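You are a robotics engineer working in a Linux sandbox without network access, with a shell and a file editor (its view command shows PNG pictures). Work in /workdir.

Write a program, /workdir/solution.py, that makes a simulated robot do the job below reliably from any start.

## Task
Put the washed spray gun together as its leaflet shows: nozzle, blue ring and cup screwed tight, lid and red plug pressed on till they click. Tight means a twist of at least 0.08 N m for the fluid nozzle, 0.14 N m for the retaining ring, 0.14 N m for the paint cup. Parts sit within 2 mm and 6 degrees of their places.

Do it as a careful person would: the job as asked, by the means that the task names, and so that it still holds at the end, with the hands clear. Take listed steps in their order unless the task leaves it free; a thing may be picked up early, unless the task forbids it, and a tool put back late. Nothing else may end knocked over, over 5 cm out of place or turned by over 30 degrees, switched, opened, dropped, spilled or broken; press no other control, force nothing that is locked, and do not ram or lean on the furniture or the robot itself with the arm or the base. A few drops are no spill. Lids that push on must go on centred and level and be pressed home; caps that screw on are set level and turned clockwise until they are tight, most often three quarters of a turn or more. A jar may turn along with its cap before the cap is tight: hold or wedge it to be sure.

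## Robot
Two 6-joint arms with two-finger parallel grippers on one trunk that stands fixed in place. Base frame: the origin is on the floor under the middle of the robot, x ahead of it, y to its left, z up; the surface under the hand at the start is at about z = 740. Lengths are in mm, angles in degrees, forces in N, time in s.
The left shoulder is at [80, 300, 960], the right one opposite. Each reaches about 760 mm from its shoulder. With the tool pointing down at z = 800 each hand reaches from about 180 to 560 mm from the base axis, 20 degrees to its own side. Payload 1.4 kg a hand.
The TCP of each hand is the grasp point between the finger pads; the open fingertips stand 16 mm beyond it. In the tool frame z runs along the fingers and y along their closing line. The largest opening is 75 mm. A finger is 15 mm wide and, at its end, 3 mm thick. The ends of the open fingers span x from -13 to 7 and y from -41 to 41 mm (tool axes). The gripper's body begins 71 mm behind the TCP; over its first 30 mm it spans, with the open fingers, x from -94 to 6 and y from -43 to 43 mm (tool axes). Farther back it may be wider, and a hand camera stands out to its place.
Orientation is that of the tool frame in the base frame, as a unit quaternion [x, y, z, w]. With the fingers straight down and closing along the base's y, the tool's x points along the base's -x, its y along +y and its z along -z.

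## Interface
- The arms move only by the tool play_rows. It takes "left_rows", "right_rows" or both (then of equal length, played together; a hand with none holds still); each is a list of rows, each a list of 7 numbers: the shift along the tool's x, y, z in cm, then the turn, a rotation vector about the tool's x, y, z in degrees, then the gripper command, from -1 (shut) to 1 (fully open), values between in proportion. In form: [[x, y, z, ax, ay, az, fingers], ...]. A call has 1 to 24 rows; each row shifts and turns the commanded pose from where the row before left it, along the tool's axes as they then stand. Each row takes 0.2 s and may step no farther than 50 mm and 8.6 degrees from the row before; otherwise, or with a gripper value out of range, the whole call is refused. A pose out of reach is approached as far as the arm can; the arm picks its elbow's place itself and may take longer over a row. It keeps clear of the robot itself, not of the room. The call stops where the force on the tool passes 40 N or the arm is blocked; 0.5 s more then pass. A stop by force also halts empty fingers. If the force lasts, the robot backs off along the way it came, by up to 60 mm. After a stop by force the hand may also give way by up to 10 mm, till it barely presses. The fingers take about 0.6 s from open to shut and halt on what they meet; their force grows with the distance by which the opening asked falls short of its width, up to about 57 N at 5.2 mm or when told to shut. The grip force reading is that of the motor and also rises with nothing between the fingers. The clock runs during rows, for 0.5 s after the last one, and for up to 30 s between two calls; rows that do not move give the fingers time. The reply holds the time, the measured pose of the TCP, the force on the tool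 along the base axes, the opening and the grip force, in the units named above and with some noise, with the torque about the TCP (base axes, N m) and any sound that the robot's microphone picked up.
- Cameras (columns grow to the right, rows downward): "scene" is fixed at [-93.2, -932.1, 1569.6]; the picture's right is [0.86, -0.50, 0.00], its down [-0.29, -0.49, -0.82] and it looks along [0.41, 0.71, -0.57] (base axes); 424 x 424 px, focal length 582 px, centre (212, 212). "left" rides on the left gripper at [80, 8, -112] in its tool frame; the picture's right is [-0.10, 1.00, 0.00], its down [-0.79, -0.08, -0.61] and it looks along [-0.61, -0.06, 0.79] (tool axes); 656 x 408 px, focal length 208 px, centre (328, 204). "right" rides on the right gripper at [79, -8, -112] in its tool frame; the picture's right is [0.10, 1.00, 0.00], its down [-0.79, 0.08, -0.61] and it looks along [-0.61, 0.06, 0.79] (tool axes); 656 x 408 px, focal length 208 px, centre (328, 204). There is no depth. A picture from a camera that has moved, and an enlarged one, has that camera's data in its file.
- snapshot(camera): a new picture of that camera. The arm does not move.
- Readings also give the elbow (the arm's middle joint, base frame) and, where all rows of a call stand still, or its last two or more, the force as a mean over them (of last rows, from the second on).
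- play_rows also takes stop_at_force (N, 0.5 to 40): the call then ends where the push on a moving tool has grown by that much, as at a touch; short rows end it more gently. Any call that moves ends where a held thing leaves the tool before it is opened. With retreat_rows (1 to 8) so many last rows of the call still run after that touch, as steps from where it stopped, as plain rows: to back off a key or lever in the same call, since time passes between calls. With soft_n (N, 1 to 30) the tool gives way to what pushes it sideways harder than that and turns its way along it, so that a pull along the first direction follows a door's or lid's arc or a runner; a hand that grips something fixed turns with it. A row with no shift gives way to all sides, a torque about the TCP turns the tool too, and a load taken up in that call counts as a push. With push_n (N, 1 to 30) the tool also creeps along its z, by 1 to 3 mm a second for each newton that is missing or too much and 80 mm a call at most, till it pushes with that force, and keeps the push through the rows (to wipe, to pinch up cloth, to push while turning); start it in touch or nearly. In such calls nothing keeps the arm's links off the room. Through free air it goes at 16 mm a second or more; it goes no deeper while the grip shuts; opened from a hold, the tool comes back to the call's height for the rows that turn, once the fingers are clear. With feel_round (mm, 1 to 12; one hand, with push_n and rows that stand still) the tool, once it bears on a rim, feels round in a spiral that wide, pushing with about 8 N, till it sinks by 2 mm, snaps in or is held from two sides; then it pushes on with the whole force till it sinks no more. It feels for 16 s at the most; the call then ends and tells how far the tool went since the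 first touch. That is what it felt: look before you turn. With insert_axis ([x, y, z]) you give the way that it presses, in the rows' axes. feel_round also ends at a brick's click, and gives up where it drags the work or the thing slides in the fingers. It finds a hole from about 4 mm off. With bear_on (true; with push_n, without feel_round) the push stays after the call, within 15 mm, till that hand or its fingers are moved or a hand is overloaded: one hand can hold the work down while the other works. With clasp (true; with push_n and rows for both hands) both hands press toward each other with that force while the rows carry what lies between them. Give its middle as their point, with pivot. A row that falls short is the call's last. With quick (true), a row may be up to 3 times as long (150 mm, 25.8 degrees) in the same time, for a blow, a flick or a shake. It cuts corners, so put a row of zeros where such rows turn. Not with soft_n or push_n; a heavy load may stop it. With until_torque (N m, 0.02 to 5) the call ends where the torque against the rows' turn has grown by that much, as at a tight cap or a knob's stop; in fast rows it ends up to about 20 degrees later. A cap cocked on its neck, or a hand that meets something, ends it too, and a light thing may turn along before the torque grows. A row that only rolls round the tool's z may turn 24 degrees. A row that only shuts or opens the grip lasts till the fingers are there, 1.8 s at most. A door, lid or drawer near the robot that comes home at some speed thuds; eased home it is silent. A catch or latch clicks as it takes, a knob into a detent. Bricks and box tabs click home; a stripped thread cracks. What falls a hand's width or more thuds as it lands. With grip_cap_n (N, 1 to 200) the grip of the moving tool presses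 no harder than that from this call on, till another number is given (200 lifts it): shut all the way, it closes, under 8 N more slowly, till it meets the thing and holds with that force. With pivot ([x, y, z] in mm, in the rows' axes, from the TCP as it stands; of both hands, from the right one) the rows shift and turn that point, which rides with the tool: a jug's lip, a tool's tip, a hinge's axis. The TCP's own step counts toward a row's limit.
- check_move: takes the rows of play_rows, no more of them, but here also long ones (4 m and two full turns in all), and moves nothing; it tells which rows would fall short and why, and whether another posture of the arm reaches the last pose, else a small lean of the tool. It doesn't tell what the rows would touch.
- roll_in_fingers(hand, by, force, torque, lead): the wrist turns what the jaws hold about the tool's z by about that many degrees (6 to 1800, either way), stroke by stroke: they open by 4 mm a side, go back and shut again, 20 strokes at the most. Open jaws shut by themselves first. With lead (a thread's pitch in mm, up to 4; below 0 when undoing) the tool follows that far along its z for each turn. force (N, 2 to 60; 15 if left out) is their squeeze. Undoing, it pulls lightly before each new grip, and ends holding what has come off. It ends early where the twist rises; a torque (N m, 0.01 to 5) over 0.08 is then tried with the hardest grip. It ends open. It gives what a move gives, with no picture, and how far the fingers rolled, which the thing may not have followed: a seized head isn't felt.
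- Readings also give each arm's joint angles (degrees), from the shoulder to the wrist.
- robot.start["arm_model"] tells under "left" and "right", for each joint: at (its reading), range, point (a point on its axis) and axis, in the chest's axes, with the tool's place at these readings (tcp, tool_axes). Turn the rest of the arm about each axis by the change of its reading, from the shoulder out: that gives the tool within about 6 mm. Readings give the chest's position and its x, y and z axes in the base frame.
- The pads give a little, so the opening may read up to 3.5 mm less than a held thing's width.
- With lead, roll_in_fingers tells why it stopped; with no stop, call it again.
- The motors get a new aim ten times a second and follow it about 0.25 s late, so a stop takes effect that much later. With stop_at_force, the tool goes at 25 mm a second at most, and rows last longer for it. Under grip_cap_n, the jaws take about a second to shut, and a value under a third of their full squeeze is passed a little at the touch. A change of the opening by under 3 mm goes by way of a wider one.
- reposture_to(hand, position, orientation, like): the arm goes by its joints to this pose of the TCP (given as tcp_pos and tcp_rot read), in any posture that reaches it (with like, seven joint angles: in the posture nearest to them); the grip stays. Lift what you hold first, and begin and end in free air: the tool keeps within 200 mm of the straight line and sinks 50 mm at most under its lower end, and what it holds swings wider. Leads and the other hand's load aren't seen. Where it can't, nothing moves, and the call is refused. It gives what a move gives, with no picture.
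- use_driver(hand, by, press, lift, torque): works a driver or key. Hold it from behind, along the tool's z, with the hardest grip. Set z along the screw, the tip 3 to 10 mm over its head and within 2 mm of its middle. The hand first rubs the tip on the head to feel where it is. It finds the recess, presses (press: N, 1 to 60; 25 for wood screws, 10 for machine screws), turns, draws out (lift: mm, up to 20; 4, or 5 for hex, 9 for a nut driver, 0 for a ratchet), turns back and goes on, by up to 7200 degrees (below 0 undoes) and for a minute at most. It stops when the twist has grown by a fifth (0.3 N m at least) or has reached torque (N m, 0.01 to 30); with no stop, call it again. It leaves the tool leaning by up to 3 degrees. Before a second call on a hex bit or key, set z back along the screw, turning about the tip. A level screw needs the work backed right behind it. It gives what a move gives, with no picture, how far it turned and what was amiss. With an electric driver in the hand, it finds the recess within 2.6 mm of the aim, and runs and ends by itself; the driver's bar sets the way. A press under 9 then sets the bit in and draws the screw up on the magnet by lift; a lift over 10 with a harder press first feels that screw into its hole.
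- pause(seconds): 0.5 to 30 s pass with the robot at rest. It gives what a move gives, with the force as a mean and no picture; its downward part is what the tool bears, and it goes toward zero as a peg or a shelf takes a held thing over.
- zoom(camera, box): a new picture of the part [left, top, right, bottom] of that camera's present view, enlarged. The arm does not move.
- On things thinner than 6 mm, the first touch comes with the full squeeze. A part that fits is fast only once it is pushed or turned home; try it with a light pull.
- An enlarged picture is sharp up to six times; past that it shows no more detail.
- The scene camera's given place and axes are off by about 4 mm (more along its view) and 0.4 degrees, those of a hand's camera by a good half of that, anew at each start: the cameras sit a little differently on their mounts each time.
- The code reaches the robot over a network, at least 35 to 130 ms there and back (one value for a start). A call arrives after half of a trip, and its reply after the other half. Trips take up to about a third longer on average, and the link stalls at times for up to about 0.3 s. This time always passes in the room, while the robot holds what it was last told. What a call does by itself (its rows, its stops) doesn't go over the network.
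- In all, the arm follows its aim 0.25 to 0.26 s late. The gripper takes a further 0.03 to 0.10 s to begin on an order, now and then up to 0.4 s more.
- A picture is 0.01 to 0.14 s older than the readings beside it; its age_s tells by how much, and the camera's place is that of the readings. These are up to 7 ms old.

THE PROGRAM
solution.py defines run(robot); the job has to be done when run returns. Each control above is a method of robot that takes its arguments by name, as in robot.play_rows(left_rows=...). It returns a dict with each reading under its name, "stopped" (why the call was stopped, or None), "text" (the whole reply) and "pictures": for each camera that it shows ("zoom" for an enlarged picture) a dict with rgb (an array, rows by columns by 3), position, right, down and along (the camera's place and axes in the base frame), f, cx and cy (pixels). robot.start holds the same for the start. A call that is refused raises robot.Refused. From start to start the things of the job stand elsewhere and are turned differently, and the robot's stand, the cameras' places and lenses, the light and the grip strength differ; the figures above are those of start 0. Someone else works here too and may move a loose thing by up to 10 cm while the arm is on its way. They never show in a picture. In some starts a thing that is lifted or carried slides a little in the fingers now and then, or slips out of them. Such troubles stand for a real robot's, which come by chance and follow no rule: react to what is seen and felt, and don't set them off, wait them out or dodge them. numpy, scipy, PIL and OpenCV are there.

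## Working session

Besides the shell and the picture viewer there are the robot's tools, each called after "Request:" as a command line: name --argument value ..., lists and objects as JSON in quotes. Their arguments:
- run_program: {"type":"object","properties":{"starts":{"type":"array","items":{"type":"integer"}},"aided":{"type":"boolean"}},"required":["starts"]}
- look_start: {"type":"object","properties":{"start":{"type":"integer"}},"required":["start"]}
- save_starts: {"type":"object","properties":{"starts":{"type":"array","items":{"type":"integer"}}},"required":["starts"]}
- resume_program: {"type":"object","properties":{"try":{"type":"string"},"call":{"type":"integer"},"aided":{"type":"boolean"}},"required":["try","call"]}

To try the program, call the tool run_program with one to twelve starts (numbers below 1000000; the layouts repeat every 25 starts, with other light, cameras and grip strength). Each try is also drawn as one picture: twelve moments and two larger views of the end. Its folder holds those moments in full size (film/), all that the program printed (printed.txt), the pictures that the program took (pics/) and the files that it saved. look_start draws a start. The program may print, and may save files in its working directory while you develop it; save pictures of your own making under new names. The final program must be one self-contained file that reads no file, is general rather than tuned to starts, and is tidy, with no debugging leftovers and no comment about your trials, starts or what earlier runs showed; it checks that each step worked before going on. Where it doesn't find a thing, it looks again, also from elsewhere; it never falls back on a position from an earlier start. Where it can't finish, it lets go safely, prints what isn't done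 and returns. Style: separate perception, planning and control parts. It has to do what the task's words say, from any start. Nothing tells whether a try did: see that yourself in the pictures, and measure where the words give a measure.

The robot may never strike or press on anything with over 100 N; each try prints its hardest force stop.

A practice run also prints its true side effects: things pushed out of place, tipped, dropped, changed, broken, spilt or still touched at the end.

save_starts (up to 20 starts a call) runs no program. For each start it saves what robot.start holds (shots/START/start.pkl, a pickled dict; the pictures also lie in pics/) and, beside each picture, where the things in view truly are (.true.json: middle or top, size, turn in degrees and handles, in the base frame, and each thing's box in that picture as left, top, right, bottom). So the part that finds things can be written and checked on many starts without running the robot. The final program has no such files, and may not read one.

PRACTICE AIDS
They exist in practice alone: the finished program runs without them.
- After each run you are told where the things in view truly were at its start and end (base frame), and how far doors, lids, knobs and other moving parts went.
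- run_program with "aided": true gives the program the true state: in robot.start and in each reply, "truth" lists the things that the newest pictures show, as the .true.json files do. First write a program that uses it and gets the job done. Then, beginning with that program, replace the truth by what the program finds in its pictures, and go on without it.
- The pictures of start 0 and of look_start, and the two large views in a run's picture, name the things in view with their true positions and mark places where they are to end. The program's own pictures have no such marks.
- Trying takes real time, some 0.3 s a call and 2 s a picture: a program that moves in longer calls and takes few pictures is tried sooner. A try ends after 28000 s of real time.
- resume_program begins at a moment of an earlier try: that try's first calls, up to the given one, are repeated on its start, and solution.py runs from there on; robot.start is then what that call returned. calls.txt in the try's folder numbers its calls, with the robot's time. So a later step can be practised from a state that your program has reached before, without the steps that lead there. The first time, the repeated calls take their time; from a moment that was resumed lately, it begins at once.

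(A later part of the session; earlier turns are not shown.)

```bash
cd /workdir && cat src/g_close.py src/h_bench.py src/k_plan.py
```

```text
# =====================================================================================
# Perception: close looks
# =====================================================================================

FAIR_SUPPORT = 0.42     # the share of an outline that has to lie on edges


def colour_match(view, palette, part, body, others):
    """The share of the part's bulk that has its colour."""
    blob, angles = part.blob, np.radians(np.arange(0, 360, 20))
    points = body.pose.out([(r * np.cos(a), r * np.sin(a), z) for a in angles
                            for r in np.linspace(max(blob.hole, blob.radius / 2), blob.radius, 3) for z in np.linspace(blob.low, blob.high, 4)])
    points = points[in_sight(view, points, others)]
    if len(points) < 10:
        return 0.0
    return float(sample(colour_shares(view, palette, [blob.colour])[0], view.project(points)[0][None]).mean())


def disc(place, radius, height):
    return Body(Shape([(0, 0), (radius, 0), (radius, height), (0, height)], rims=()), upright(place))


def variants(body, yaws=(), tilts=(), about=None):
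    """The body, and the same turned by these yaws (if they would show) or tilted about an axis."""
    turns = [UP * yaw for yaw in yaws if body.shape.period] + [about * tilt for tilt in tilts]
    return [body] + [body.turned(by) for by in turns if by.any()]


def spot_part(view, palette, part, guess, span, table, others):
    """The fit of the part where it stands within the span of the guess; or None."""
    if part.holder and guess.pose.p[2] > table + part.holder[0] / 2:
        others = others + [disc([*guess.pose.p[:2], table], 40, part.holder[1])]
    body = search([view], variants(guess, np.arange(0, part.shape.period, 7.5)), (span, span, 0), others)
    fit = refine([view], body, [2, 2, 1, 0, 0, 5], others)
    if fit.support < FAIR_SUPPORT or fit.count < 60:
        return None
    return fit if span < 4 or colour_match(view, palette, part, fit.body, others) > 0.25 else None


def spot_place(views, shape, guess):
    """A place on the gun, from views on both sides of it."""
    body = search(views, [Body(shape, upright(guess))], (16, 16, 10))
    fits = [refine([view], search([view], [body], (2, 2, 2)), [1, 1, 1, 0, 0, 0]) for view in views]
    middles = np.array([fit.body.middle for fit in fits])
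    rays = unit(middles - [view.camera.p for view in views])
    firm = np.eye(3) - 0.97 * rays[:, :, None] * rays[:, None]
    middle = np.linalg.solve(firm.sum(0), (firm @ middles[..., None]).sum(0))[:, 0]
    return Fit(Body(shape, upright(middle - shape.middle)), min(fit.support for fit in fits), min(fit.count for fit in fits))


def anchor(view, place, span, others):
    """Shifts the view, across its line of sight, so that it shows the place where that is known to be. Returns the shift, or None."""
    ray = unit(place.middle - view.camera.p)
    across = np.eye(3) - np.outer(ray, ray)
    found = search([view], [place], (span,) * 3, others)
    fit = refine([view], Body(place.shape, place.pose.shifted(across @ (found.pose.p - place.pose.p))), [1, 1, 1, 0, 0, 0], others, reach=1.0)
    if fit.support < FAIR_SUPPORT or fit.count < 40:
        return None
    shift = across @ (place.pose.p - fit.body.pose.p)
    view.camera, view.tool = view.camera.shifted(shift), view.tool.shifted(shift)
    return shift


def relate(views, trials, spans, others):
    """Fits a part that is about as one of the trial bodies, most likely as the first."""
    fits = [refine(views, body, [2, 2, 2, 3, 3, 5], others, reach=2.0) for body in (trials[0], search(views, trials, spans, others))]
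    return fits[1] if fits[1].support > fits[0].support + 0.03 else fits[0]


# =====================================================================================
# Perception: what is known of the bench
# =====================================================================================

class Bench:
    def __init__(self, table):
        self.table = table      # its height
        self.palettes = {}      # of each hand's camera
        self.places = {}        # the gun's head and inlet
        self.loose = {}         # parts on the table
        self.fitted = {}        # parts on the gun
        self.holders = {}       # of the parts that came in one
        self.boards, self.clutter = [], []

    @property
    def gun(self):
        """The frame at the top of the head, with x toward the handle."""
        head, inlet = (self.places[name].pose.p for name in ("head", "inlet"))
        return upright(head, bearing(head - inlet))

    def over_place(self, part, height):
        return self.places[part.place].pose.p + height * UP

    def stack(self, place, without=None):
        """A place on the gun with the parts that are on it."""
        base = self.places[place]
        on_it = [body for name, body in self.fitted.items() if PARTS[name].place == place and name != without]
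        return Body(Stack([Body(b.shape, base.pose.inverse() @ b.pose) for b in [base] + on_it]), base.pose)

    def bearings(self, part, body):
        """How far a body is aside of the part's place, how high over it, and how much it is tilted."""
        offset = body.pose.p - self.over_place(part, 0)
        return np.hypot(*offset[:2]), offset[2], angle_between(body.axis, UP)

    def out_of_line(self, body):
        """The turn that would bring a body in line with the gun."""
        return wrap(bearing(self.gun.R[:, 0]) - body.yaw, 180)

    def bodies(self, without=None):
        return [body for name, body in {**self.loose, **self.fitted}.items() if name != without]

    def obstacles(self, without=None):
        table = block(upright([0, 0, self.table]), (200, 1500), (-1500, 1500), (-60, 0))
        gun = gun_obstacles(self.gun) if self.places else []
        return [table] + gun + self.boards + self.clutter + [body_obstacle(b) for b in self.bodies(without) + list(self.holders.values())]


# =====================================================================================
# Planning: what is in the way
# =====================================================================================

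@dataclass
class Obstacle:
    """A box, or with `round` a cylinder about its z, grown by `pad`."""
    pose: Pose
    half: tuple
    pad: float = 0.0
    round: bool = False


def rod(a, b, radius):
    along = unit(np.subtract(b, a) + 1e-6)
    across = unit(np.cross(along, [0.6, 0.48, 0.64]))
    axes = np.array([across, np.cross(along, across), along]).T
    return Obstacle(Pose(np.add(a, b) / 2, axes), (0, 0, np.linalg.norm(np.subtract(b, a)) / 2), radius)


def drum(frame, radius, low, high):
    return Obstacle(frame @ upright([0, 0, (low + high) / 2]), (radius, radius, (high - low) / 2), round=True)


def block(frame, x, y, z):
    return Obstacle(frame @ upright(np.mean([x, y, z], axis=1)), np.ptp([x, y, z], axis=1) / 2)


class Room:
    """A set of obstacles that tells the distance to the nearest."""

    def __init__(self, obstacles):
        self.places = np.array([o.pose.p for o in obstacles])[:, None]
        self.axes = np.array([o.pose.R for o in obstacles])
        self.halves = np.array([o.half for o in obstacles], float)[:, None]
        self.pads = np.array([o.pad for o in obstacles])[:, None]
        self.round = np.array([o.round for o in obstacles])

    def distance(self, points):
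        local = np.abs((points - self.places) @ self.axes)
        local[self.round, :, 0] = np.hypot(local[self.round, :, 0], local[self.round, :, 1])
        local[self.round, :, 1] = 0
        beyond = local - self.halves
        return (np.linalg.norm(np.maximum(beyond, 0), axis=2) + np.minimum(beyond.max(2), 0) - self.pads).min(0)


def gun_obstacles(gun):
    """gun: the frame at the top of the head, with x toward the handle."""
    aside, height = INLET_FROM_HEAD
    inlet = gun @ upright([-aside, 0, height])
    handle = gun @ Pose(np.array([71.5, 0, -112.5]), turn([0, 14.4, 0]))
    rods = [((128, 0, -125), (148, 0, -130), 8), ((15, 0, -52), (92, 0, -65), 10), ((-15, 0, -76), (-aside, 0, -76), 11),
            ((0, -28, -103), (0, 28, -103), 11)]
    return ([drum(gun, 7, -21, 0), drum(gun, 18, -145, -20.7), drum(inlet, 7, -13, 0), drum(inlet, 11, -35, -12),
             block(handle, (-59, 59), (-12, 12), (-16, 16)),
             block(gun, (50, 90), (-28, 28), (-181, -96)), block(gun, (-32, 112), (-42, 42), (-181, -174))]
            + [rod(gun.out(a), gun.out(b), radius) for a, b, radius in rods])


def body_obstacle(body):
    return drum(body.pose, body.shape.radius, body.shape.bottom, body.shape.top)


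CAMERA_BALL = (np.array([84.0, 0.0, -118.0]), 25.0)


def arm_obstacles(arm, q):
    """One arm as it stands in the way of the other, with the berth that the robot keeps between them."""
    tool, joints = arm.model.tool(q), arm.model.joints(q)
    wide = arm.opening / 2
    solids = [rod(joints[1], joints[2], 50), rod(joints[2], joints[3], 45), rod(joints[3], joints[4], 42),
              rod(joints[4], tool.out([-44, 0, -110]), 42), block(tool, (-94, 8), (-wide - 40, wide + 40), (-101, -50)),
              block(tool, (-60, 7), (-wide - 25, wide + 25), (-50, -20)), block(tool, (-25, 7), (-wide - 10, wide + 10), (-20, 16)),
              rod(tool.out([0, 0, -120]), tool.out(CAMERA_BALL[0]), CAMERA_BALL[1])]
    return [replace(solid, pad=solid.pad + 25) for solid in solids]


def strung(a, b, count):
    return np.linspace(np.array(a, float), np.array(b, float), count)


def finger_points(opening):
    """Points on the edges of the fingers, in the tool frame."""
    edges = [strung(a, b, 5) for solid in hand_solids(opening)[:4] for a, b in zip(solid[:4], solid[4:])]
    return np.vstack(edges)


def bulk_balls(model, q):
    """Balls that cover the arm and the hand, but for the fingers."""
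    tool, joints = model.tool(q), model.joints(q)
    plate = [(x, y, -85) for x in (-80, -44, -8) for y in (-31, 0, 31)]
    groups = [(tool.out(plate), 22), (tool.out(strung((10, 0, -120), (60, 0, -120), 3)), 18), (tool.out([CAMERA_BALL[0]]), CAMERA_BALL[1]),
              (strung(tool.out([-44, 0, -120]), joints[4], 3), 40), (strung(joints[4], joints[3], 3), 42), (strung(joints[3], joints[2], 7), 45)]
    return np.vstack([g for g, _ in groups]), np.concatenate([np.full(len(g), radius) for g, radius in groups])


def load_points(body):
    """Points round a held body, in its pose's parent frame."""
    angles = np.radians(np.arange(0, 360, 30))
    heights = np.linspace(0, body.shape.top, 4)
    return body.pose.out([(body.shape.radius * np.cos(a), body.shape.radius * np.sin(a), z) for a in angles for z in heights])


# =====================================================================================
# Planning: grasps, viewpoints and paths
# =====================================================================================

FINGER_GAP = 6.0        # between each open finger and the part, where there is room
LEANS = range(10, 56, 5)


@dataclass
class Grasp:
    take: float         # the heading of the hand where it takes the part
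    lean: float
    opening: float
    lift: np.ndarray    # the way from there into free air
    put: float = 0.0    # its heading at the gun
    span: tuple = ()    # the headings that it can have there


def grasp_pose(part, foot, heading, lean):
    """The tool's pose that holds the part, whose lowest point is at foot, between the fingertips."""
    axes = tool_axes(heading, lean)
    ahead = np.clip(7 * np.cos(lean * RAD) - 0.15 * lean, 0, 5)
    return Pose(foot + part.pinch * UP - ahead * level_way(heading) - axes @ FINGER_CORNER, axes)


class Planner:
    """Judges the poses of one arm among obstacles."""
    BERTH = 16.0        # kept on the way

    def __init__(self, arm, obstacles):
        self.arm, self.model, self.room = arm, arm.model, Room(obstacles)
        self.shoulder = arm.chain.shoulder

    def angles(self, pose):
        """Joint angles for a pose, or None."""
        facing = bearing(pose.p - self.shoulder)
        q = self.model.motor_angles(pose, np.array([-facing, 25, 90, 30, 90, 0.0]))
        return q if q is not None and self.arm.chain.margin(q) > 3 and self.model.bend(q) > 32 else None

    def clearances(self, q, opening, load=None, graze=0.0):
        """How far the fingers, with what they hold, and the rest of the arm stay from everything.

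        The fingers count as `graze` higher than they are, where they are meant to come near what is below.
        """
        tool = self.model.tool(q)
        tips = finger_points(opening) if load is None else np.vstack([finger_points(opening), load_points(load)])
        centres, radii = bulk_balls(self.model, q)
        gaps = self.room.distance(np.vstack([tool.out(tips) + graze * UP, centres]))
        return gaps[:len(tips)].min(), (gaps[len(tips):] - radii).min()

    def clearance(self, q):
        return min(self.clearances(q, self.arm.opening, self.arm.load))

    def cost(self, pose, opening, tip_room=6.0):
        """Low for a pose well within reach and well clear; infinite for one that cannot be had."""
        q = self.angles(pose)
        if q is None:
            return np.inf
        tips, bulk = self.clearances(q, opening, graze=4.0)
        if tips < tip_room / 3 or bulk < 4:
            return np.inf
        tight = [1 - self.arm.chain.margin(q) / 20, 1 - (self.model.bend(q) - 32) / 30, 1 - tips / tip_room, 1 - bulk / 25]
        return float((np.maximum(tight, 0) ** 2).sum())

    def facing(self, point):
        return bearing(point - self.shoulder)

    def is_free(self, start, goal):
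        """Whether the straight way between two postures keeps its berth, or near its ends what they have."""
        tools = [self.arm.chain.pose(q) for q in (start, goal)]
        length = np.linalg.norm(tools[1].p - tools[0].p) + 3 * np.abs(goal - start).max()
        first, last = (min(gap, 0.7 * gap) for gap in map(self.clearance, (start, goal)))
        return all(self.clearance(start + t * (goal - start)) >= min(self.BERTH, first + 0.06 * t * length, last + 0.06 * (1 - t) * length)
                   for t in np.linspace(0, 1, int(length / 20) + 3)[1:-1])

    def path(self, goal):
        """Joint angles to pass on a free way to the goal, ending with it; or None."""
        start = self.arm.q
        if self.clearance(goal) < 1:
            return None
        if self.is_free(start, goal):
            return [goal]
        exits, entries = ([end] + [q for q in self.retreats(end) if self.is_free(end, q)] for end in (start, goal))
        ways = [[a, *between, b] for a in exits for b in entries for between in ([], [self.rest_angles()])]
        for way in sorted(ways, key=lambda w: np.abs(np.diff([start, *w, goal], axis=0)).max(1).sum()):
            if all(self.is_free(a, b) for a, b in zip(way, way[1:])):
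                return [q for q in way if q is not start and q is not goal] + [goal]
        return None

    def retreats(self, q):
        """Postures in free air above and behind this one."""
        tool = self.model.tool(q)
        back = -level_way(self.facing(tool.p))
        shifts = [UP * up + back * far for up, far in ((50, 0), (110, 20), (180, 60), (20, 80), (100, 130), (260, 100))]
        return [q for q in (self.angles(tool.shifted(shift)) for shift in shifts) if q is not None and self.clearance(q) > self.BERTH]

    def rest_angles(self):
        side = SIDE[self.arm.hand]
        return self.angles(Pose(np.array([300, side * 340, 1000.0]), tool_axes(side * 5, 30)))

    def blockage(self, eye, body):
        """Zero where the eye has a free sight of the body; it grows as obstacles come between."""
        way = unit(eye - body.middle)
        line = strung(body.middle + way * (body.shape.reach + 20), eye - way * 50, 20)
        return max(0.0, 1 - self.room.distance(line).min() / min(body.shape.radius + 6, 20))

    def viewpoint(self, point, headings, elevations, distances, dislike):
        """Joint angles from which the camera sees the point below its fingers, or None. dislike: a cost for each place of the camera."""
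        best, best_cost = None, np.inf
        for heading, elevation, distance in itertools.product(headings, elevations, distances):
            eye = point - distance * (level_way(heading) * np.cos(elevation * RAD) - UP * np.sin(elevation * RAD))
            for below in (22, 32, 12):
                cost = dislike(eye) + distance / 500 + abs(below - 22) / 100
                if cost < best_cost:
                    axes = tool_axes(heading, 52.4 - elevation + below)
                    pose = Pose(eye - axes @ self.model.mount().p, axes)
                    cost += self.cost(pose, self.arm.opening, tip_room=40)
                    if cost < best_cost:
                        best, best_cost = pose, cost
        return None if best is None else self.angles(best)

    def turning_span(self, part, foot, lean, rise):
        """The widest run of headings in which the hand can hold the part at this place and rise from it, and the cost of each."""
        headings = self.facing(foot) + np.arange(-70, 71, 10)
        poses = [grasp_pose(part, foot, heading, lean) for heading in headings]
        costs = np.array([np.inf if self.angles(pose.shifted(rise * UP)) is None else self.cost(pose, part.width + 2 * FINGER_GAP) for pose in poses])
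        runs = [list(run) for good, run in itertools.groupby(range(len(costs)), lambda n: costs[n] < 0.45) if good]
        run = max(runs, key=len, default=[])
        return headings[run], costs[run]

    def best_turning(self, part, foot, rise):
        """The lean at which the hand can turn the part farthest at this place, and the lowest and highest heading; or None."""
        spans = [(lean, self.turning_span(part, foot, lean, rise)[0]) for lean in LEANS]
        lean, span = max(spans, key=lambda pair: min(len(pair[1]), 14) - abs(pair[0] - 28) / 15)
        return (lean, span[0], span[-1]) if len(span) > 3 else None

    def takes(self, part, body, lean, gap):
        """The ways to take the part at this lean and lift it clear, as (cost, grasp)."""
        foot, opening, facing = body.pose.p, part.width + 2 * gap, self.facing(body.pose.p)
        for aside in wrap(body.yaw - facing, 60) + np.array([-60, 0, 60]) if part.by_flats else np.arange(-90, 91, 10):
            pose = grasp_pose(part, foot, facing + aside, lean)
            cost = self.cost(pose, opening) + ((lean - 30) / 50) ** 2 + (aside / 200) ** 2
            for slant in (0.0, 0.6) if np.isfinite(cost) else ():
                lift = (part.shape.top - part.pinch + 25) * (UP - slant * level_way(facing + aside))
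                worst = max(self.cost(pose.shifted(lift * share), opening) for share in (0.5, 1))
                if np.isfinite(worst):
                    yield cost + worst / 2 + slant / 4, Grasp(facing + aside, lean, opening, lift)
                    break

    def grasp(self, part, body, seat, rise, yaw, gap):
        """The best way to take the part and bring it to a seat, or None. yaw: how it should stand there, or None."""
        best, best_cost = None, np.inf
        for lean in LEANS:
            takes = list(self.takes(part, body, lean, gap))
            span, costs = self.turning_span(part, seat, lean, rise) if takes else ((), ())
            if len(span) < (3 if part.fit == "screw" else 1):
                continue
            middle = (span[0] + span[-1]) / 2
            for cost, grasp in takes:
                wanted = middle if yaw is None else middle + wrap(grasp.take + yaw - body.yaw - middle, 180)
                put = float(np.clip(wanted, span[0], span[-1]))
                cost += np.interp(put, span, costs) + ((put - middle) / 70) ** 2 + (put != wanted) + max(0, 1 - np.ptp(span) / 70)
                if cost < best_cost:
                    best, best_cost = replace(grasp, put=put, span=(span[0], span[-1])), cost
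        return best
```

```bash
cd /workdir && cat src/m_control.py src/n_scout.py
```

```text
# =====================================================================================
# Control: one arm
# =====================================================================================

class Trouble(Exception):
    """A step did not go as it should."""


def blend(a, b, t):
    return Pose(a.p + t * (b.p - a.p), turn(t * rotvec(b.R @ a.R.T)) @ a.R)


def eased(count):
    """Shares of a way, one for each row, that start and end gently."""
    speeds = np.minimum(1.0, np.minimum(np.arange(1, count + 1), np.arange(count, 0, -1)) / 2.5)
    return np.cumsum(speeds) / speeds.sum()


class Arm:
    """Moves one hand in true coordinates, and takes its pictures."""
    FULL_OPENING = 75.0
    FRICTION = np.array([0.06, 0.17, 0.1, 0.2, 0.15, 0.22])     # how far each joint trails its aim
    STRAY_STEP = 1.4

    def __init__(self, robot, hand):
        self.robot, self.hand = robot, hand
        self.model = ArmModel(robot.start, hand)
        self.chain = self.model.chain
        self.q, self.slack = self.chain.at.copy(), np.zeros(6)
        self.read(robot.start)
        self.aim = self.q.copy()            # the joint angles that the last command asks for
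        self.doubt = 1.0                    # how unsure that is, as a share of the scatter of one move
        self.grip = 2 * self.opening / self.FULL_OPENING - 1
        self.load = None                    # the held body, in the tool's frame
        self.load_width = 0.0
        self.heard = []

    def read(self, reply):
        read = Pose(np.array(reply[self.hand + "_tcp_pos"]), Rotation.from_quat(reply[self.hand + "_tcp_rot"]).as_matrix())
        coarse = np.array(reply[self.hand + "_joint angles"])[Chain.USED]
        q = self.chain.solve(read, coarse)
        self.moved_to(coarse if q is None else q)
        self.opening = reply[self.hand + "_opening"]
        self.force = np.array(reply[self.hand + "_force"])
        self.torque = np.array(reply[self.hand + "_wrist_torque"])

    def moved_to(self, q):
        """Each link trails its motor within the joint's play."""
        self.slack = np.clip(self.slack - (q - self.q) / ArmModel.PRIOR[9], -1, 1)
        self.q = q

    @property
    def tool(self):
        return self.model.tool(self.q, self.slack)

    @property
    def held(self):
        return Body(self.load.shape, self.tool @ self.load.pose)

    @held.setter
    def held(self, body):
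        self.load = Body(body.shape, self.tool.inverse() @ body.pose)

    def paced(self, aims):
        """The same way with more rows where the joints stray fast from their readings, since they lag there."""
        corners = np.array([self.aim, *aims])
        strays = np.abs(np.diff([self.model.errors(q) for q in corners], axis=0)).max(1, initial=0)
        return [q for a, b, stray in zip(corners, corners[1:], strays) for q in np.linspace(a, b, int(stray / self.STRAY_STEP) + 2)[1:]]

    def play(self, aims, rest=0, **options):
        """Commands these joint angles, a row each, and then rows that stand still. Returns why it stopped short, or None."""
        aims = self.paced(aims) + [None] * rest
        for first in range(0, len(aims), 24):
            rows, before = [], self.chain.pose(self.aim)
            for q in aims[first:first + 24]:
                row = np.zeros(6)
                if q is not None:       # the robot takes shifts to a tenth of a millimetre
                    step = before.inverse() @ self.chain.pose(q)
                    row = np.round(np.r_[step.p / 10, rotvec(step.R)], 2)
                    before, self.aim = before @ Pose(10 * row[:3], turn(row[3:])), q
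                rows.append([*row.tolist(), float(np.clip(self.grip, -1, 1))])
            reply = self.robot.play_rows(**{self.hand + "_rows": rows}, **options)
            self.read(reply)
            self.heard += [reply["heard"]] if reply.get("heard") else []
            stopped = reply["stopped"] or next((line for line in reply["text"].splitlines() if "out of reach" in line), None)
            exact = self.chain.solve(before, self.aim)
            if stopped or exact is None:
                self.aim, self.doubt = self.q.copy(), 2.0
            else:
                self.aim = exact
            if self.load and self.opening < self.load_width / 2:
                self.load = None
                raise Trouble("the part slipped out of the fingers")
            if stopped:
                return stopped
        return None

    def learn(self, expected, way):
        """Where the joints come to rest in free air tells what the command truly asks for."""
        self.doubt += 0.04 + np.abs(way).max() / 40
        gain = self.doubt / (1 + self.doubt)
        self.aim, self.doubt = self.aim + gain * (self.q - expected), self.doubt * (1 - gain)

    def joint_rows(self, start, goal, step=40.0, swing=7.5):
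        for count in range(1, 200):
            aims = [start + t * (goal - start) for t in eased(count)]
            poses = [self.chain.pose(q) for q in [start] + aims]
            if all(np.linalg.norm(b.p - a.p) <= step and np.linalg.norm(rotvec(b.R @ a.R.T)) <= swing
                   for a, b in zip(poses, poses[1:])):
                return aims

    def go_joints(self, path, rest=0):
        """A move through free air by way of these joint angles."""
        way = path[-1] - ([self.q] + path)[-2]
        corners = [self.aim] + path[:-1] + [path[-1] + np.sign(way) * self.FRICTION]
        stopped = self.play([q for a, b in zip(corners, corners[1:]) for q in self.joint_rows(a, b)], rest)
        if not stopped:
            self.learn(path[-1], way)
        return stopped

    def angles_for(self, goal, guess=None):
        """The motor angles for a true pose that is approached from where the arm stands."""
        q = self.model.motor_angles(goal, self.q if guess is None else guess, self.slack)
        if q is None or self.chain.margin(q) < 1.5:
            raise Trouble("a pose is out of reach")
        slack = np.where(np.abs(q - self.q) > 0.03, -np.sign(q - self.q), self.slack)
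        return q + self.model.errors(q, self.slack) - self.model.errors(q, slack)

    def follow(self, poses, start=None, free=True, rest=0, **options):
        """Takes the tool through true poses, a row each, leading each joint by its friction."""
        aims, first = [], self.q if start is None else self.angles_for(start)
        before = first
        for pose in poses:
            q = self.angles_for(pose, before)
            aims.append(q + np.clip(4 * (q - before) / max(np.abs(q - before).max(), 0.2), -1, 1) * self.FRICTION)
            before = q
        stopped = self.play(aims, rest, **options)
        if free and not stopped:
            self.learn(before, before - first)
        return stopped

    def go_line(self, goal, speed=100.0, start=None, **options):
        """A straight move at about this speed (mm a second)."""
        start = start or self.tool
        count = max(np.linalg.norm(goal.p - start.p) / (0.2 * speed), np.linalg.norm(rotvec(goal.R @ start.R.T)) / 6)
        return self.follow([blend(start, goal, t) for t in eased(int(np.ceil(count + 1.5)))], start, **options)

    def lift(self, height, speed=40.0):
        """Raises the tool by this height; where that is out of reach, it also draws back."""
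        for slant in (0.0, 0.4, 0.8, 1.5):
            goal = self.tool.shifted(height * (UP - slant * level_way(tool_heading(self.tool))))
            q = self.model.motor_angles(goal, self.q)
            if q is not None and self.chain.margin(q) > 2 and self.model.bend(q) > 30:
                break
        self.go_line(goal, speed)

    def feel_way(self, goal, force=15.0):
        """A slow straight move that gives up where it meets something. Friction alone can stop it once."""
        if all(self.go_line(goal, 25, stop_at_force=force) for _ in range(3)):
            raise Trouble("something is in the hand's way")

    def go_round(self, start, point, angle, sink=0.0, step=6.0, **options):
        """Turns the tool from the start pose about the upright through a point, sinking as it goes."""
        shares = eased(int(np.ceil(abs(angle) / step + 1.5)))
        return self.follow([start.turned(UP * angle * t, point).shifted(-UP * sink * t) for t in shares], start, **options)

    def settle(self, goal, point=FINGER_CORNER, across=0.6, height=1.0, tries=10):
        """Brings a point of the tool to its place in the goal pose; each move scatters, so it may take several. Returns the miss."""
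        for _ in range(tries):
            miss = goal.out(point) - self.tool.out(point)
            twist = np.linalg.norm(rotvec(goal.R @ self.tool.R.T))
            if np.hypot(*miss[:2]) < across and abs(miss[2]) < height and twist < 1 or self.force[2] > 10 and miss[2] < 0:
                break
            self.go_line(goal, 25) if max(np.linalg.norm(miss), twist) > 4 else self.follow([goal])
        return goal.out(point) - self.tool.out(point)

    def set_opening(self, opening):
        self.grip, self.load = float(np.clip(2 * opening / self.FULL_OPENING - 1, -1, 1)), None
        self.play([], rest=2, grip_cap_n=200)

    def squeeze(self, force):
        self.grip = -1.0
        self.play([], rest=2, grip_cap_n=force)

    def grip_part(self, part, force):
        self.squeeze(force)
        if not -4.5 < self.opening - part.width < 3.5:
            raise Trouble(f"the fingers did not get the {part.name}")

    def take(self, part, body):
        """Shuts the fingers on a part, which they draw to their middle."""
        self.grip_part(part, part.squeeze)
        local = self.tool.inverse() @ body.pose
        self.load, self.load_width = Body(body.shape, local.shifted(-local.p * [0, 1, 0])), self.opening

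    def picture(self, box=None):
        """A view from the hand's camera, enlarged to the box if one is given."""
        if box is None:
            picture = self.robot.snapshot(camera=self.hand)["pictures"][self.hand]
        else:
            picture = self.robot.zoom(camera=self.hand, box=[int(round(v)) for v in box])["pictures"]["zoom"]
        q = self.chain.solve(camera_pose(picture) @ self.model.given_mount.inverse(), self.q)
        if q is not None:
            self.moved_to(q)
        return self.view(picture)

    def view(self, picture):
        tool = self.tool
        return View(np.asarray(picture["rgb"]), picture["f"], np.array([picture["cx"], picture["cy"]]) - 0.5, self.hand,
                    self.q.copy(), self.slack.copy(), self.opening, tool, tool @ self.model.mount())

    def wide_view(self):
        """What the camera would take in as it stands, without a new picture."""
        return self.view(self.robot.start["pictures"][self.hand])

    def picture_of(self, point, radius):
        """An enlarged view of the ball round a point."""
        wide = self.wide_view()
        height, width = wide.rgb.shape[:2]
        ball = point + radius * np.vstack([wide.camera.R.T, -wide.camera.R.T])
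        pixels = wide.project(ball)[0]
        low, high = pixels.min(0), pixels.max(0)
        half = np.array([width, height]) / 2 * np.clip(((high - low) / [width, height]).max(), 1 / 6, 0.98)
        middle = np.clip((low + high) / 2, half, [width, height] - half)
        return self.picture([*(middle - half), *(middle + half)])


class Mover:
    """Takes the two arms from place to place without touching anything."""

    def __init__(self, robot, bench):
        self.arms = [Arm(robot, hand) for hand in HANDS]
        self.bench = bench

    def other(self, arm):
        return self.arms[1 - self.arms.index(arm)]

    def nearest_first(self, point):
        return sorted(self.arms, key=lambda arm: np.linalg.norm(point - arm.chain.shoulder))

    def planner(self, arm, without=None):
        other = self.other(arm)
        load = [body_obstacle(other.held)] if other.load else []
        return Planner(arm, self.bench.obstacles(without) + arm_obstacles(other, other.q) + load)

    def travel(self, arm, goal):
        """Takes the arm on a free way to a pose or to joint angles."""
        planner = self.planner(arm)
        q = planner.angles(goal) if isinstance(goal, Pose) else goal
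        path = None if q is None else planner.path(q)
        if path is None:
            raise Trouble("there is no free way")
        if arm.go_joints(path):
            raise Trouble("a move was stopped")

    def rest(self, arm):
        arm.model.trim = np.zeros(3)
        q = self.planner(arm).rest_angles()
        if np.abs(q - arm.q).max() > 3:
            self.travel(arm, q)


# =====================================================================================
# Control: looking round
# =====================================================================================

SWEEP = (       # poses of the left hand, mirrored for the right: x, y, z, heading, lean, roll
    (330, 300, 960, -10, 45, 0), (370, 150, 1030, -25, 55, 50), (290, 130, 940, -5, 50, -50), (330, 140, 960, -5, 0, 0),
    (400, 60, 990, -10, 20, 0), (340, 80, 1040, -45, 45, 0), (490, 170, 970, -5, 15, 0), (540, 260, 1010, 0, 55, 25),
    (480, 340, 1000, -30, 40, -40), (450, 400, 1020, -35, 60, -20), (380, 270, 950, -50, 20, 20), (280, 250, 1060, 15, 40, -30))


class Scout:
    """Moves the cameras about to find things, and keeps the bench up to date."""

    def __init__(self, mover, bench):
        self.mover, self.bench = mover, bench
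        self.anchors = {}       # for a hand and a place on the gun: the joint angles and the trim at its last good look

    def sweep(self, shift):
        """Pictures of the bench from all round."""
        views = []
        for arm in self.mover.arms:
            side = SIDE[arm.hand]
            arm.set_opening(arm.FULL_OPENING)
            for x, y, z, heading, lean, roll in SWEEP:
                planner = self.mover.planner(arm)
                q = planner.angles(Pose((np.array([x, y, z]) + shift) * [1, side, 1], tool_axes(side * heading, lean, side * roll)))
                path = planner.path(q) if q is not None and planner.clearance(q) > 10 else None
                if path and not arm.go_joints(path, rest=2):
                    views.append(arm.picture())
            self.mover.rest(arm)
        return views

    def calibrate(self, views):
        """Learns from the views where the hands truly are, how the table lies and what stands tall on it."""
        bench, models = self.bench, {arm.hand: arm.model for arm in self.mover.arms}
        sightings = match_tracks(views)
        if len(sightings) < 500:
            raise Trouble("the pictures show too little to go by")
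        points = firm_points(views, sightings, *calibrate(models, views, sightings))
        bench.palettes = {hand: Palette([view for view in views if view.hand == hand], bench.table) for hand in HANDS}
        stand, bench.table = levelling(fit_table(views, bench.palettes, bench.table), np.array([450.0, 0.0]))
        for model in models.values():
            model.stand = stand
        for view in views:
            view.tool, view.camera = stand @ view.tool, stand @ view.camera
        bench.boards = find_boards(stand.out(points), bench.table)

    def survey(self, attempt):
        """Finds the gun, if it is not yet known, and all that stands on the table; at each attempt from other places."""
        bench, views = self.bench, self.sweep(min(attempt, 1) * 25 * level_way(140 * attempt))
        if not bench.palettes:
            self.calibrate(views)
        if not bench.places:
            self.find_gun(Volume(views, bench.palettes, bench.table, [HEAD_BLOB.colour, INLET_BLOB.colour], Grid(3), 190))
        self.find_parts(Volume(views, bench.palettes, bench.table, [*COLOURS, "table"], Grid(3), 111))

    def find_gun(self, volume):
        shapes, (aside, higher) = {"head": HEAD, "inlet": INLET}, INLET_FROM_HEAD
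        for _, *guesses in volume.gun_candidates():
            self.bench.places = {name: Body(shape, upright(guess)) for (name, shape), guess in zip(shapes.items(), guesses)}
            middle = np.mean(guesses, 0) - 15 * UP
            if all(self.aim_camera(arm, middle, (-10, 0, 10), (25, 35)) for arm in self.mover.arms):
                fits = {name: spot_place([arm.picture_of(body.middle, 42) for arm in self.mover.arms], body.shape, body.pose.p)
                        for name, body in self.bench.places.items()}
                apart = fits["inlet"].body.pose.p - fits["head"].body.pose.p
                if min(fit.support for fit in fits.values()) > FAIR_SUPPORT and np.hypot(np.hypot(*apart[:2]) - aside, apart[2] - higher) < 4:
                    self.bench.places = {name: fit.body for name, fit in fits.items()}
                    return
        self.bench.places = {}
        raise Trouble("the gun is not to be seen")

    def find_parts(self, volume):
        bench = self.bench
        fixed = volume.covered(gun_obstacles(bench.gun), 8) | volume.covered(bench.boards, 12, range(10, 300, 20)) | (volume.seen[1] < 0.5)
        guesses = volume.guesses([part for name, part in PARTS.items() if name not in bench.fitted], fixed)
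        bench.loose = {name: Body(PARTS[name].shape, upright(places[0])) for name, places in guesses.items()}
        for name in sorted(guesses, key=lambda name: -guesses[name][0][1]):
            self.find_part(PARTS[name], guesses[name], 10 + PARTS[name].shape.radius / 2)
        standing = [body_obstacle(body) for name, body in bench.loose.items() if name not in bench.holders]
        bench.clutter = volume.clutter(fixed | volume.covered(standing, 8, (4,)), bench.holders.values())

    def find_part(self, part, guesses, span):
        """Looks closely at each guess in turn, from two sides if need be. Returns whether the part is at one."""
        bench = self.bench
        bench.loose.pop(part.name, None)
        for guess, elsewhere in itertools.product(guesses, (False, True)):
            trials = [Body(part.shape, upright([*guess[:2], bench.table + foot])) for foot in part.feet]
            view = self.view_of(trials[0], span, elsewhere)
            fits = [view and self.spot(view, part, trial, span) for trial in trials]
            if any(fits):
                fit = max(filter(None, fits), key=lambda fit: fit.support + 0.05 * (fit is fits[0]))
                bench.loose[part.name] = fit.body
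                if part.holder and fit is fits[0]:
                    bench.holders[part.name] = disc([*fit.body.pose.p[:2], bench.table], 15, part.holder[1])
                return True
        return False

    def spot(self, view, part, guess, span):
        return spot_part(view, self.bench.palettes[view.hand], part, guess, span, self.bench.table, self.bench.bodies(part.name))

    def all_in_place(self, point):
        """Whether the loose parts near a point still stand where they stood."""
        near = [(name, body) for name, body in self.bench.loose.items() if np.linalg.norm(body.pose.p - point) < 200]
        return all(self.find_part(PARTS[name], [body.pose.p], 6) for name, body in near)

    def aim_camera(self, arm, point, asides, elevations, dislike=lambda eye: 0.0):
        """Sets a camera on a point, from about the side of its shoulder. Returns whether that could be done."""
        planner = self.mover.planner(arm)
        q = planner.viewpoint(point, planner.facing(point) + np.array(asides), elevations, (240, 280, 330), dislike)
        path = None if q is None else planner.path(q)
        if path is not None and np.abs(q - arm.q).max() > 3:
            arm.go_joints(path)
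        return path is not None and np.abs(q - arm.q).max() < 10

    def view_of(self, body, span, elsewhere):
        """An enlarged view of a body on the table, or None. elsewhere: not from where the camera stands."""
        arm = self.mover.nearest_first(body.middle)[0]
        sight, wide, radius = Planner(arm, self.bench.obstacles()), arm.wide_view(), body.shape.reach + span
        line = body.middle - wide.camera.p
        ball = body.middle + radius * np.vstack([np.eye(3), -np.eye(3)])
        fine = np.linalg.norm(line) < 360 and 25 < angle_between(line, -UP) < 62 and in_sight(wide, ball).all()
        if elsewhere or not fine or sight.blockage(wide.camera.p, body) > 0:
            def dislike(eye):
                return 2 * sight.blockage(eye, body) + elsewhere * (angle_between(body.middle - eye, line) < 25)
            self.mover.rest(self.mover.other(arm))
            if not self.aim_camera(arm, body.middle, (0, -20, 20, -40, 40), (45, 58), dislike):
                return None
        return arm.picture_of(body.middle, radius)

    def post_watcher(self, arm, point, apart=60):
        """Sets the other hand's camera where it sees the point from the side of this one's."""
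        watcher, facing = self.mover.other(arm), bearing(point - arm.wide_view().camera.p)

        def dislike(eye):
            return ((abs(wrap(bearing(point - eye) - facing)) - apart) / 30) ** 2
        if watcher.opening > 10:
            watcher.set_opening(4)
        if not self.aim_camera(watcher, point, range(-50, 51, 10), (20, 30), dislike):
            raise Trouble("the other hand finds no place to look from")

    def views_at_gun(self, arm, part, body):
        """Views from both hands of a body at the part's place, set right by that place; and what may hide the body."""
        place = self.bench.stack(part.place, part.name)
        beside = [self.bench.stack(name) for name in self.bench.places if name != part.place]
        heights = [b.pose.p[2] + z for b in (place, body) for z in (b.shape.bottom, b.shape.top)]
        middle = np.array([*place.pose.p[:2], (min(heights) + max(heights)) / 2])
        views = []
        for looker in (arm, self.mover.other(arm)):
            view, other = looker.picture_of(middle, np.ptp(heights) / 2 + 14), self.mover.other(looker)
            view.foreign = (other.tool, other.opening)
            self.set_right(looker, view, part.place, place, beside + [Body(body.shape, body.pose.shifted(1.5 * UP))])
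            views.append(view)
        return views, beside + [place]

    def set_right(self, arm, view, name, place, others):
        """Trims an arm, and its view, by a place on the gun; the less the arm has moved since it last saw that, the less it can be off."""
        last_q, trim = self.anchors.get((arm.hand, name), (None, np.zeros(3)))
        view.camera, view.tool = (pose.shifted(trim - arm.model.trim) for pose in (view.camera, view.tool))
        moved = np.inf if last_q is None else np.abs(arm.q - last_q).max()
        shift = anchor(view, place, min(2 + moved / 12, 6), others) if moved > 0.2 else None
        if shift is not None:
            trim = trim + shift
            self.anchors[arm.hand, name] = arm.q, trim
        arm.model.trim = trim

    def find_held(self, arm, part):
        """Finds how the held part stands at the gun, and so how it lies in the fingers."""
        for apart in (None, 40, 80):
            if apart:
                self.post_watcher(arm, arm.held.pose.p, apart)
            views, others = self.views_at_gun(arm, part, arm.held)
            fit = relate(views, variants(arm.held, (-6, 6), (-24, -16, -8, 8, 16, 24), arm.tool.R[:, 1]), (10, 10, 12), others)
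            if fit.support > FAIR_SUPPORT:
                arm.held = fit.body
                return
        raise Trouble(f"the {part.name} is not to be seen in the fingers")

    def find_fitted(self, arm, part, apart=60):
        """The part as it stands free on the gun, or None."""
        body = self.bench.fitted[part.name]
        self.post_watcher(arm, body.middle, apart)
        views, others = self.views_at_gun(arm, part, body)
        fit = relate(views, variants(body, np.arange(0, part.shape.period, 7.5)), (3, 3, part.entry - part.seat + 2), others)
        return fit.body if fit.support > FAIR_SUPPORT else None
```

```bash
cd /workdir && cat src/o_fitter.py src/p_job.py
```

```text
# =====================================================================================
# Control: fitting a part
# =====================================================================================

class Fitter:
    """One hand's work on one part, from the table to its seat on the gun."""
    GIVE = 0.17             # mm by which the hand is higher than it reads, for each newton that it bears down with
    HARD_GRIP = 45.0
    THREAD_TURNS = 3.0

    def __init__(self, mover, scout, bench, part):
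        self.mover, self.scout, self.bench, self.part = mover, scout, bench, part
        self.arm, self.grasp = None, None
        self.origin = None      # the tool's pose where it took the part from the table
        self.turned = 0.0       # how far the part has been screwed on

    @property
    def holds(self):
        return self.arm is not None and self.arm.load is not None

    @property
    def seat(self):
        return self.bench.over_place(self.part, self.part.seat)

    @property
    def hover(self):
        """A height at which the part is well clear of the gun."""
        return self.bench.stack(self.part.place, self.part.name).shape.top + 22

    # ---- taking

    def choose_grasp(self, body):
        """Chooses the hand, and its way of taking the part to the gun. Returns whether there is one."""
        bench, part = self.bench, PARTS[self.part.name]
        self.part = part = replace(part, pinch=max(part.pinch, bench.table + 1 - body.pose.p[2]))
        yaw = bearing(bench.gun.R[:, 0]) if part.lined_up else None
        for arm, gap in itertools.product(self.mover.nearest_first(body.pose.p), (FINGER_GAP, 3.5)):
            self.arm, self.grasp = arm, Planner(arm, bench.obstacles(part.name)).grasp(part, body, self.seat, self.hover - part.seat, yaw, gap)
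            if self.grasp:
                self.mover.rest(self.mover.other(arm))
                return True
        return False

    def taking(self, body):
        """The tool's pose that takes the part where it is this body."""
        heading = self.grasp.take + self.part.by_flats * wrap(body.yaw - self.grasp.take, 60)
        return grasp_pose(self.part, body.pose.p, heading, self.grasp.lean)

    def reach_down(self, goal, lift):
        """Brings the open fingers from free air round the part."""
        self.arm.go_line(goal.shifted(lift))
        self.arm.feel_way(goal.shifted(unit(lift) * 3))
        if np.linalg.norm(self.arm.settle(goal, across=0.8)) > 3:
            raise Trouble(f"the fingers do not get round the {self.part.name}")

    def spot(self, span):
        body = self.bench.loose[self.part.name]
        fit = self.scout.spot(self.arm.picture_of(body.middle, body.shape.reach + span + 4), self.part, body, span)
        if fit is None:
            raise Trouble(f"the {self.part.name} is not where it was")
        self.bench.loose[self.part.name] = fit.body
        return fit.body

    def pick(self):
        arm, part, grasp = self.arm, self.part, self.grasp
        arm.set_opening(grasp.opening)
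        self.mover.travel(arm, self.taking(self.bench.loose[part.name]).shifted(grasp.lift))
        self.reach_down(self.taking(self.spot(8)), grasp.lift)
        body = self.spot(2)
        arm.settle(self.taking(body), across=0.8)
        arm.take(part, body)
        del self.bench.loose[part.name]
        self.origin = arm.tool
        arm.feel_way(self.origin.shifted(UP * 16))
        arm.go_line(self.origin.shifted(grasp.lift + UP * 16), 60)

    def put_back(self):
        """Sets the held part down where it was taken from."""
        arm = self.arm
        arm.model.trim = np.zeros(3)
        self.mover.travel(arm, self.origin.shifted(UP * 40))
        arm.go_line(self.origin, 20, stop_at_force=10)
        arm.set_opening(self.part.width + 2 * FINGER_GAP)
        arm.lift(self.part.shape.top + 20)

    def take_off(self):
        """Takes the part from the gun again."""
        if self.turned:
            self.strokes(self.turned + 60)
        lean, low, high = self.reach_fitted()
        self.grasp = replace(self.grasp, lean=lean, put=(low + high) / 2, span=(low, high))
        self.arm.take(self.part, self.bench.fitted[self.part.name])
        if self.arm.go_line(self.holding(self.hover), 15, stop_at_force=20):
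            self.withdraw()
            raise Trouble(f"the {self.part.name} does not come off")
        del self.bench.fitted[self.part.name]
        self.turned = 0.0

    # ---- setting on

    def holding(self, height):
        """The tool's pose in which the held part stands upright at this height over its place."""
        tool, held = self.arm.tool, self.arm.held
        level = rotvec(Rotation.align_vectors([UP], [held.axis])[0].as_matrix())
        tool = tool.turned(level, held.pose.p)
        heading = self.grasp.put
        if self.part.lined_up:
            wanted = tool_heading(tool) + self.bench.out_of_line(held.turned(level))
            heading = np.clip(heading + wrap(wanted - heading, 180), *self.grasp.span)
        tool = tool.turned(UP * wrap(heading - tool_heading(tool)), held.pose.p)
        return tool.shifted(self.bench.over_place(self.part, height) - held.pose.p)

    @property
    def height(self):
        return self.bench.bearings(self.part, self.arm.held)[1] + self.GIVE * max(self.arm.force[2], 0)

    def bring(self):
        self.mover.travel(self.arm, self.holding(self.hover))
        self.scout.post_watcher(self.arm, self.bench.over_place(self.part, self.hover - 22))
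        self.scout.find_held(self.arm, self.part)
        self.arm.settle(self.holding(self.hover - 16), self.arm.load.pose.p, across=1.0, height=2.0)

    def line_up(self, height):
        """Holds the part over its place till the cameras agree that it is."""
        for _ in range(3):
            self.arm.settle(self.holding(height), self.arm.load.pose.p)
            self.scout.find_held(self.arm, self.part)
            aside, _, tilt = self.bench.bearings(self.part, self.arm.held)
            if aside < 1.3 and tilt < 2:
                return

    def lower(self):
        """Lowers the part step by step till it rests or jams. Returns the height that it gets to."""
        arm, part, aim = self.arm, self.part, self.height
        force = 13 if part.fit == "press" else 8
        lowest = part.rest - 2.5 * (part.pinch > 0)
        while aim > lowest and (arm.force[2] < force or self.height < aim + 2):
            start, aim = self.holding(aim), max(aim - 2.5, lowest)
            if arm.go_line(self.holding(aim), 10, start=start, free=False, stop_at_force=force + 7) and self.height > aim + 2:
                break
        return self.height

    def set_on(self):
        """Gets the held part down to where it rests on the gun."""
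        height = self.part.entry + 3
        for _ in range(6):
            self.line_up(height)
            reached = self.lower()
            if reached < self.part.rest + 2:
                self.ease_off()
                self.scout.find_held(self.arm, self.part)
                _, reached, tilt = self.bench.bearings(self.part, self.arm.held)
                if reached < self.part.rest + 2.2 and tilt < 5:
                    return
            height = min(reached + 4, self.part.entry + 4)
            self.arm.go_line(self.holding(height), 20)
        raise Trouble(f"the {self.part.name} does not go on")

    def ease_off(self):
        """Stops bearing down."""
        for _ in range(3):
            if self.arm.force[2] > 4:
                self.arm.follow([self.arm.tool.shifted(UP * self.GIVE * self.arm.force[2])], free=False)

    def press_home(self):
        arm, aim = self.arm, self.height
        arm.squeeze(self.HARD_GRIP)
        while not arm.heard and arm.force[2] < 28 and aim > self.part.seat - 25:
            aim -= 2
            arm.follow([self.holding(aim)], free=False, rest=2)
        self.ease_off()

    def withdraw(self):
        """Opens the fingers and lifts them off the gun."""
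        arm = self.arm
        arm.set_opening(self.part.width + 2 * FINGER_GAP)
        stack = self.bench.stack(self.part.place)
        arm.lift(stack.pose.p[2] + stack.shape.top + 20 - arm.tool.out(FINGER_CORNER)[2])

    def note_fitted(self, height, yaw):
        """Notes the part as standing upright on the gun."""
        place = self.bench.over_place(self.part, np.clip(height, self.part.seat, self.part.rest))
        self.bench.fitted[self.part.name] = Body(self.part.shape, upright(place, yaw))

    def let_go(self, height):
        """Leaves the held part on the gun, where it should now stand at this height."""
        self.note_fitted(height, self.arm.held.yaw)
        self.withdraw()

    def put_on(self):
        """Gets the held part onto the gun, and lets go of it."""
        part = self.part
        self.bring()
        self.arm.heard.clear()
        self.set_on()
        if part.fit == "press":
            self.press_home()
        if part.fit == "screw":
            self.start_thread()
        self.let_go(part.rest if part.fit == "screw" else part.seat)

    # ---- turning

    def start_thread(self):
        """The first stroke, in the grip that brought the part."""
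        self.mover.rest(self.mover.other(self.arm))
        start = self.holding(self.part.rest - 1.5)
        self.turned = tool_heading(start) - self.grasp.span[0]
        self.arm.go_round(start, self.arm.held.pose.p, -self.turned, free=False, until_torque=self.part.torque)
        self.ease_off()

    def reach_fitted(self):
        """Brings the open fingers of the hand that can best turn the fitted part round it.

        Returns the lean of that hand, and the lowest and highest heading that it can have.
        """
        bench, part = self.bench, self.part
        lift = UP * (bench.stack(part.place).shape.top + 20 - part.seat - part.pinch)
        for arm in self.mover.nearest_first(self.seat):
            turning = Planner(arm, bench.obstacles(part.name)).best_turning(part, self.seat, lift[2])
            if turning:
                break
        else:
            raise Trouble(f"there is no room to turn the {part.name}")
        self.arm, (lean, low, high) = arm, turning
        self.mover.rest(self.mover.other(arm))
        arm.set_opening(part.width + 2 * FINGER_GAP)
        self.mover.travel(arm, grasp_pose(part, self.seat, (low + high) / 2, lean).shifted(lift))
        bench.fitted[part.name] = body = self.look()
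        if bench.bearings(part, body)[1] < part.rest + 2:
            self.note_fitted(bench.bearings(part, body)[1], body.yaw)
        self.mover.rest(self.mover.other(arm))
        pose = grasp_pose(part, bench.fitted[part.name].pose.p, (low + high) / 2, lean)
        self.reach_down(pose, lift + self.seat - bench.fitted[part.name].pose.p)
        return turning

    def strokes(self, angle):
        """Turns the part where it stands on the gun by this angle (clockwise if negative), stroke by stroke.

        Ends early where a screwed part resists in two strokes running, and returns whether it did.
        """
        lean, low, high = self.reach_fitted()
        arm, part = self.arm, self.part
        way, end, resisted = np.sign(angle), (low + high) / 2, 0
        while angle * way > 0.5 and resisted < 2:
            body = self.bench.fitted[part.name]
            stroke = min(angle * way, high - low)
            start = (low + high) / 2 - way * stroke / 2
            start += part.by_flats * way * ((way * (body.yaw - start) + 5) % 60 - 5)
            pose = grasp_pose(part, body.pose.p, start, lean)
            arm.go_round(grasp_pose(part, body.pose.p, end, lean), body.pose.p, start - end, step=8)
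            arm.settle(pose, across=1.0, height=1.2)
            turned, stopped = self.stroke(pose, body, np.clip(start + way * stroke, low, high) - start, gently=resisted > 0)
            resisted = (resisted + 1 if abs(turned) < 30 else 1) if stopped else 0
            angle, end = angle - (turned if part.fit == "screw" else angle), start + turned
        self.withdraw()
        self.mover.travel(arm, arm.tool.turned(UP * ((low + high) / 2 - tool_heading(arm.tool)), self.seat))
        return resisted == 2

    def stroke(self, pose, body, angle, gently):
        """Grips the part in this pose, turns it and lets go. Returns how far the hand turned, and whether the part resisted."""
        arm, part = self.arm, self.part
        screwed, height = part.fit == "screw", self.bench.bearings(part, body)[1]
        lead = screwed * (part.rest - part.seat) / self.THREAD_TURNS / 360
        arm.grip_part(part, self.HARD_GRIP if screwed else part.squeeze)
        before = tool_heading(arm.tool)
        stopped = arm.go_round(pose, body.pose.p, angle, -lead * angle, step=3 if gently else 6, free=False,
                               until_torque=(part.torque or 0.3) * (2 if angle > 0 else 1))
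        turned = wrap(tool_heading(arm.tool) - before)
        self.turned = max(self.turned - screwed * turned, 0.0)
        arm.set_opening(part.width + 2 * FINGER_GAP)
        self.note_fitted(height + lead * turned, tool_heading(arm.tool) if part.by_flats else body.yaw + turned)
        return turned, bool(stopped)

    # ---- checking

    def look(self, good=lambda body: True):
        """The part as it stands on the gun; seen from another side too, if it seems amiss."""
        seen = None
        for apart in (60, 40):
            seen = self.scout.find_fitted(self.arm, self.part, apart) or seen
            if seen and good(seen):
                break
        if seen is None:
            del self.bench.fitted[self.part.name]
            raise Trouble(f"the {self.part.name} is not on the gun")
        return seen

    def sits(self, body):
        aside, height, tilt = self.bench.bearings(self.part, body)
        return aside < 2.6 and abs(height - self.part.seat) < 1.7 and tilt < 4.5

    def is_seated(self):
        part, body = self.part, self.look(self.sits)
        self.bench.fitted[part.name] = body
        if self.sits(body):
            loosely = part.fit == "set" and self.bench.bearings(part, body)[0] > 0.8
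            self.bench.fitted[part.name] = Body(part.shape, upright([*(body.pose.p if loosely else self.seat)[:2], self.seat[2]], body.yaw))
        return self.sits(body)


# =====================================================================================
# The job
# =====================================================================================

class Job:
    ATTEMPTS = 6

    def __init__(self, robot):
        self.bench = Bench(table=740.0)
        self.mover = Mover(robot, self.bench)
        self.scout = Scout(self.mover, self.bench)
        self.done = []

    def fitter(self, name):
        return Fitter(self.mover, self.scout, self.bench, PARTS[name])

    def carry_out(self):
        for name in PARTS:
            if name not in self.done:
                if not self.keep_trying(self.fitter(name)):
                    break
                self.done.append(name)
        self.clear_hands()

    def keep_trying(self, fitter):
        """Returns whether the part could be fitted; if not, the hand is empty."""
        for attempt in range(self.ATTEMPTS):
            try:
                if attempt:
                    self.recover(fitter)
                self.mount(fitter, attempt)
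                return True
            except Trouble as trouble:
                print(f"{fitter.part.name}: {trouble}")
        if fitter.holds:
            fitter.put_back()
        return False

    def mount(self, fitter, attempt):
        """Takes the part from wherever it is to its seat."""
        name = fitter.part.name
        if not fitter.holds and name not in self.bench.fitted:
            self.fetch(fitter, attempt)
        if fitter.holds:
            fitter.put_on()
        if name == "ring":
            self.line_up_cap(fitter.arm)
        tight = fitter.part.fit != "screw" or fitter.strokes(-5 * 360)
        if not (tight and fitter.is_seated()):
            fitter.take_off()
            raise Trouble("it did not get to its seat")
        if name in ("air cap", "ring"):
            self.line_up_cap(fitter.arm)

    def fetch(self, fitter, attempt):
        bench, name = self.bench, fitter.part.name
        if name not in bench.loose or not self.scout.all_in_place(bench.loose[name].pose.p):
            self.scout.survey(attempt)
        if name not in bench.loose:
            raise Trouble("it is not to be seen")
        if not fitter.choose_grasp(bench.loose[name]):
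            raise Trouble("no hand can take it")
        fitter.pick()

    def line_up_cap(self, arm):
        fitter = self.fitter("air cap")
        fitter.arm, fitter.part = arm, replace(fitter.part, pinch=14)
        for _ in range(4):
            if not fitter.is_seated():
                raise Trouble("the air cap is not seated")
            angle = self.bench.out_of_line(self.bench.fitted["air cap"])
            if abs(angle) < 2.5:
                return
            fitter.strokes(angle)
        raise Trouble("the air cap does not stay in line")

    def clear_hands(self):
        for arm in self.mover.arms:
            if self.mover.planner(arm).clearance(arm.q) < 10:
                arm.set_opening(arm.opening + 10)
                arm.lift(40)
        for arm in self.mover.arms:
            self.mover.rest(arm)

    def recover(self, fitter):
        """After some trouble: gets the hands into free air, and forgets what may no longer be so."""
        if fitter.holds:
            if fitter.height < fitter.hover - 10:
                fitter.arm.lift(25, 20)
            self.mover.rest(self.mover.other(fitter.arm))
            return
        self.clear_hands()
        self.bench.loose.pop(fitter.part.name, None)


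def run(robot):
    Job(robot).carry_out()
```

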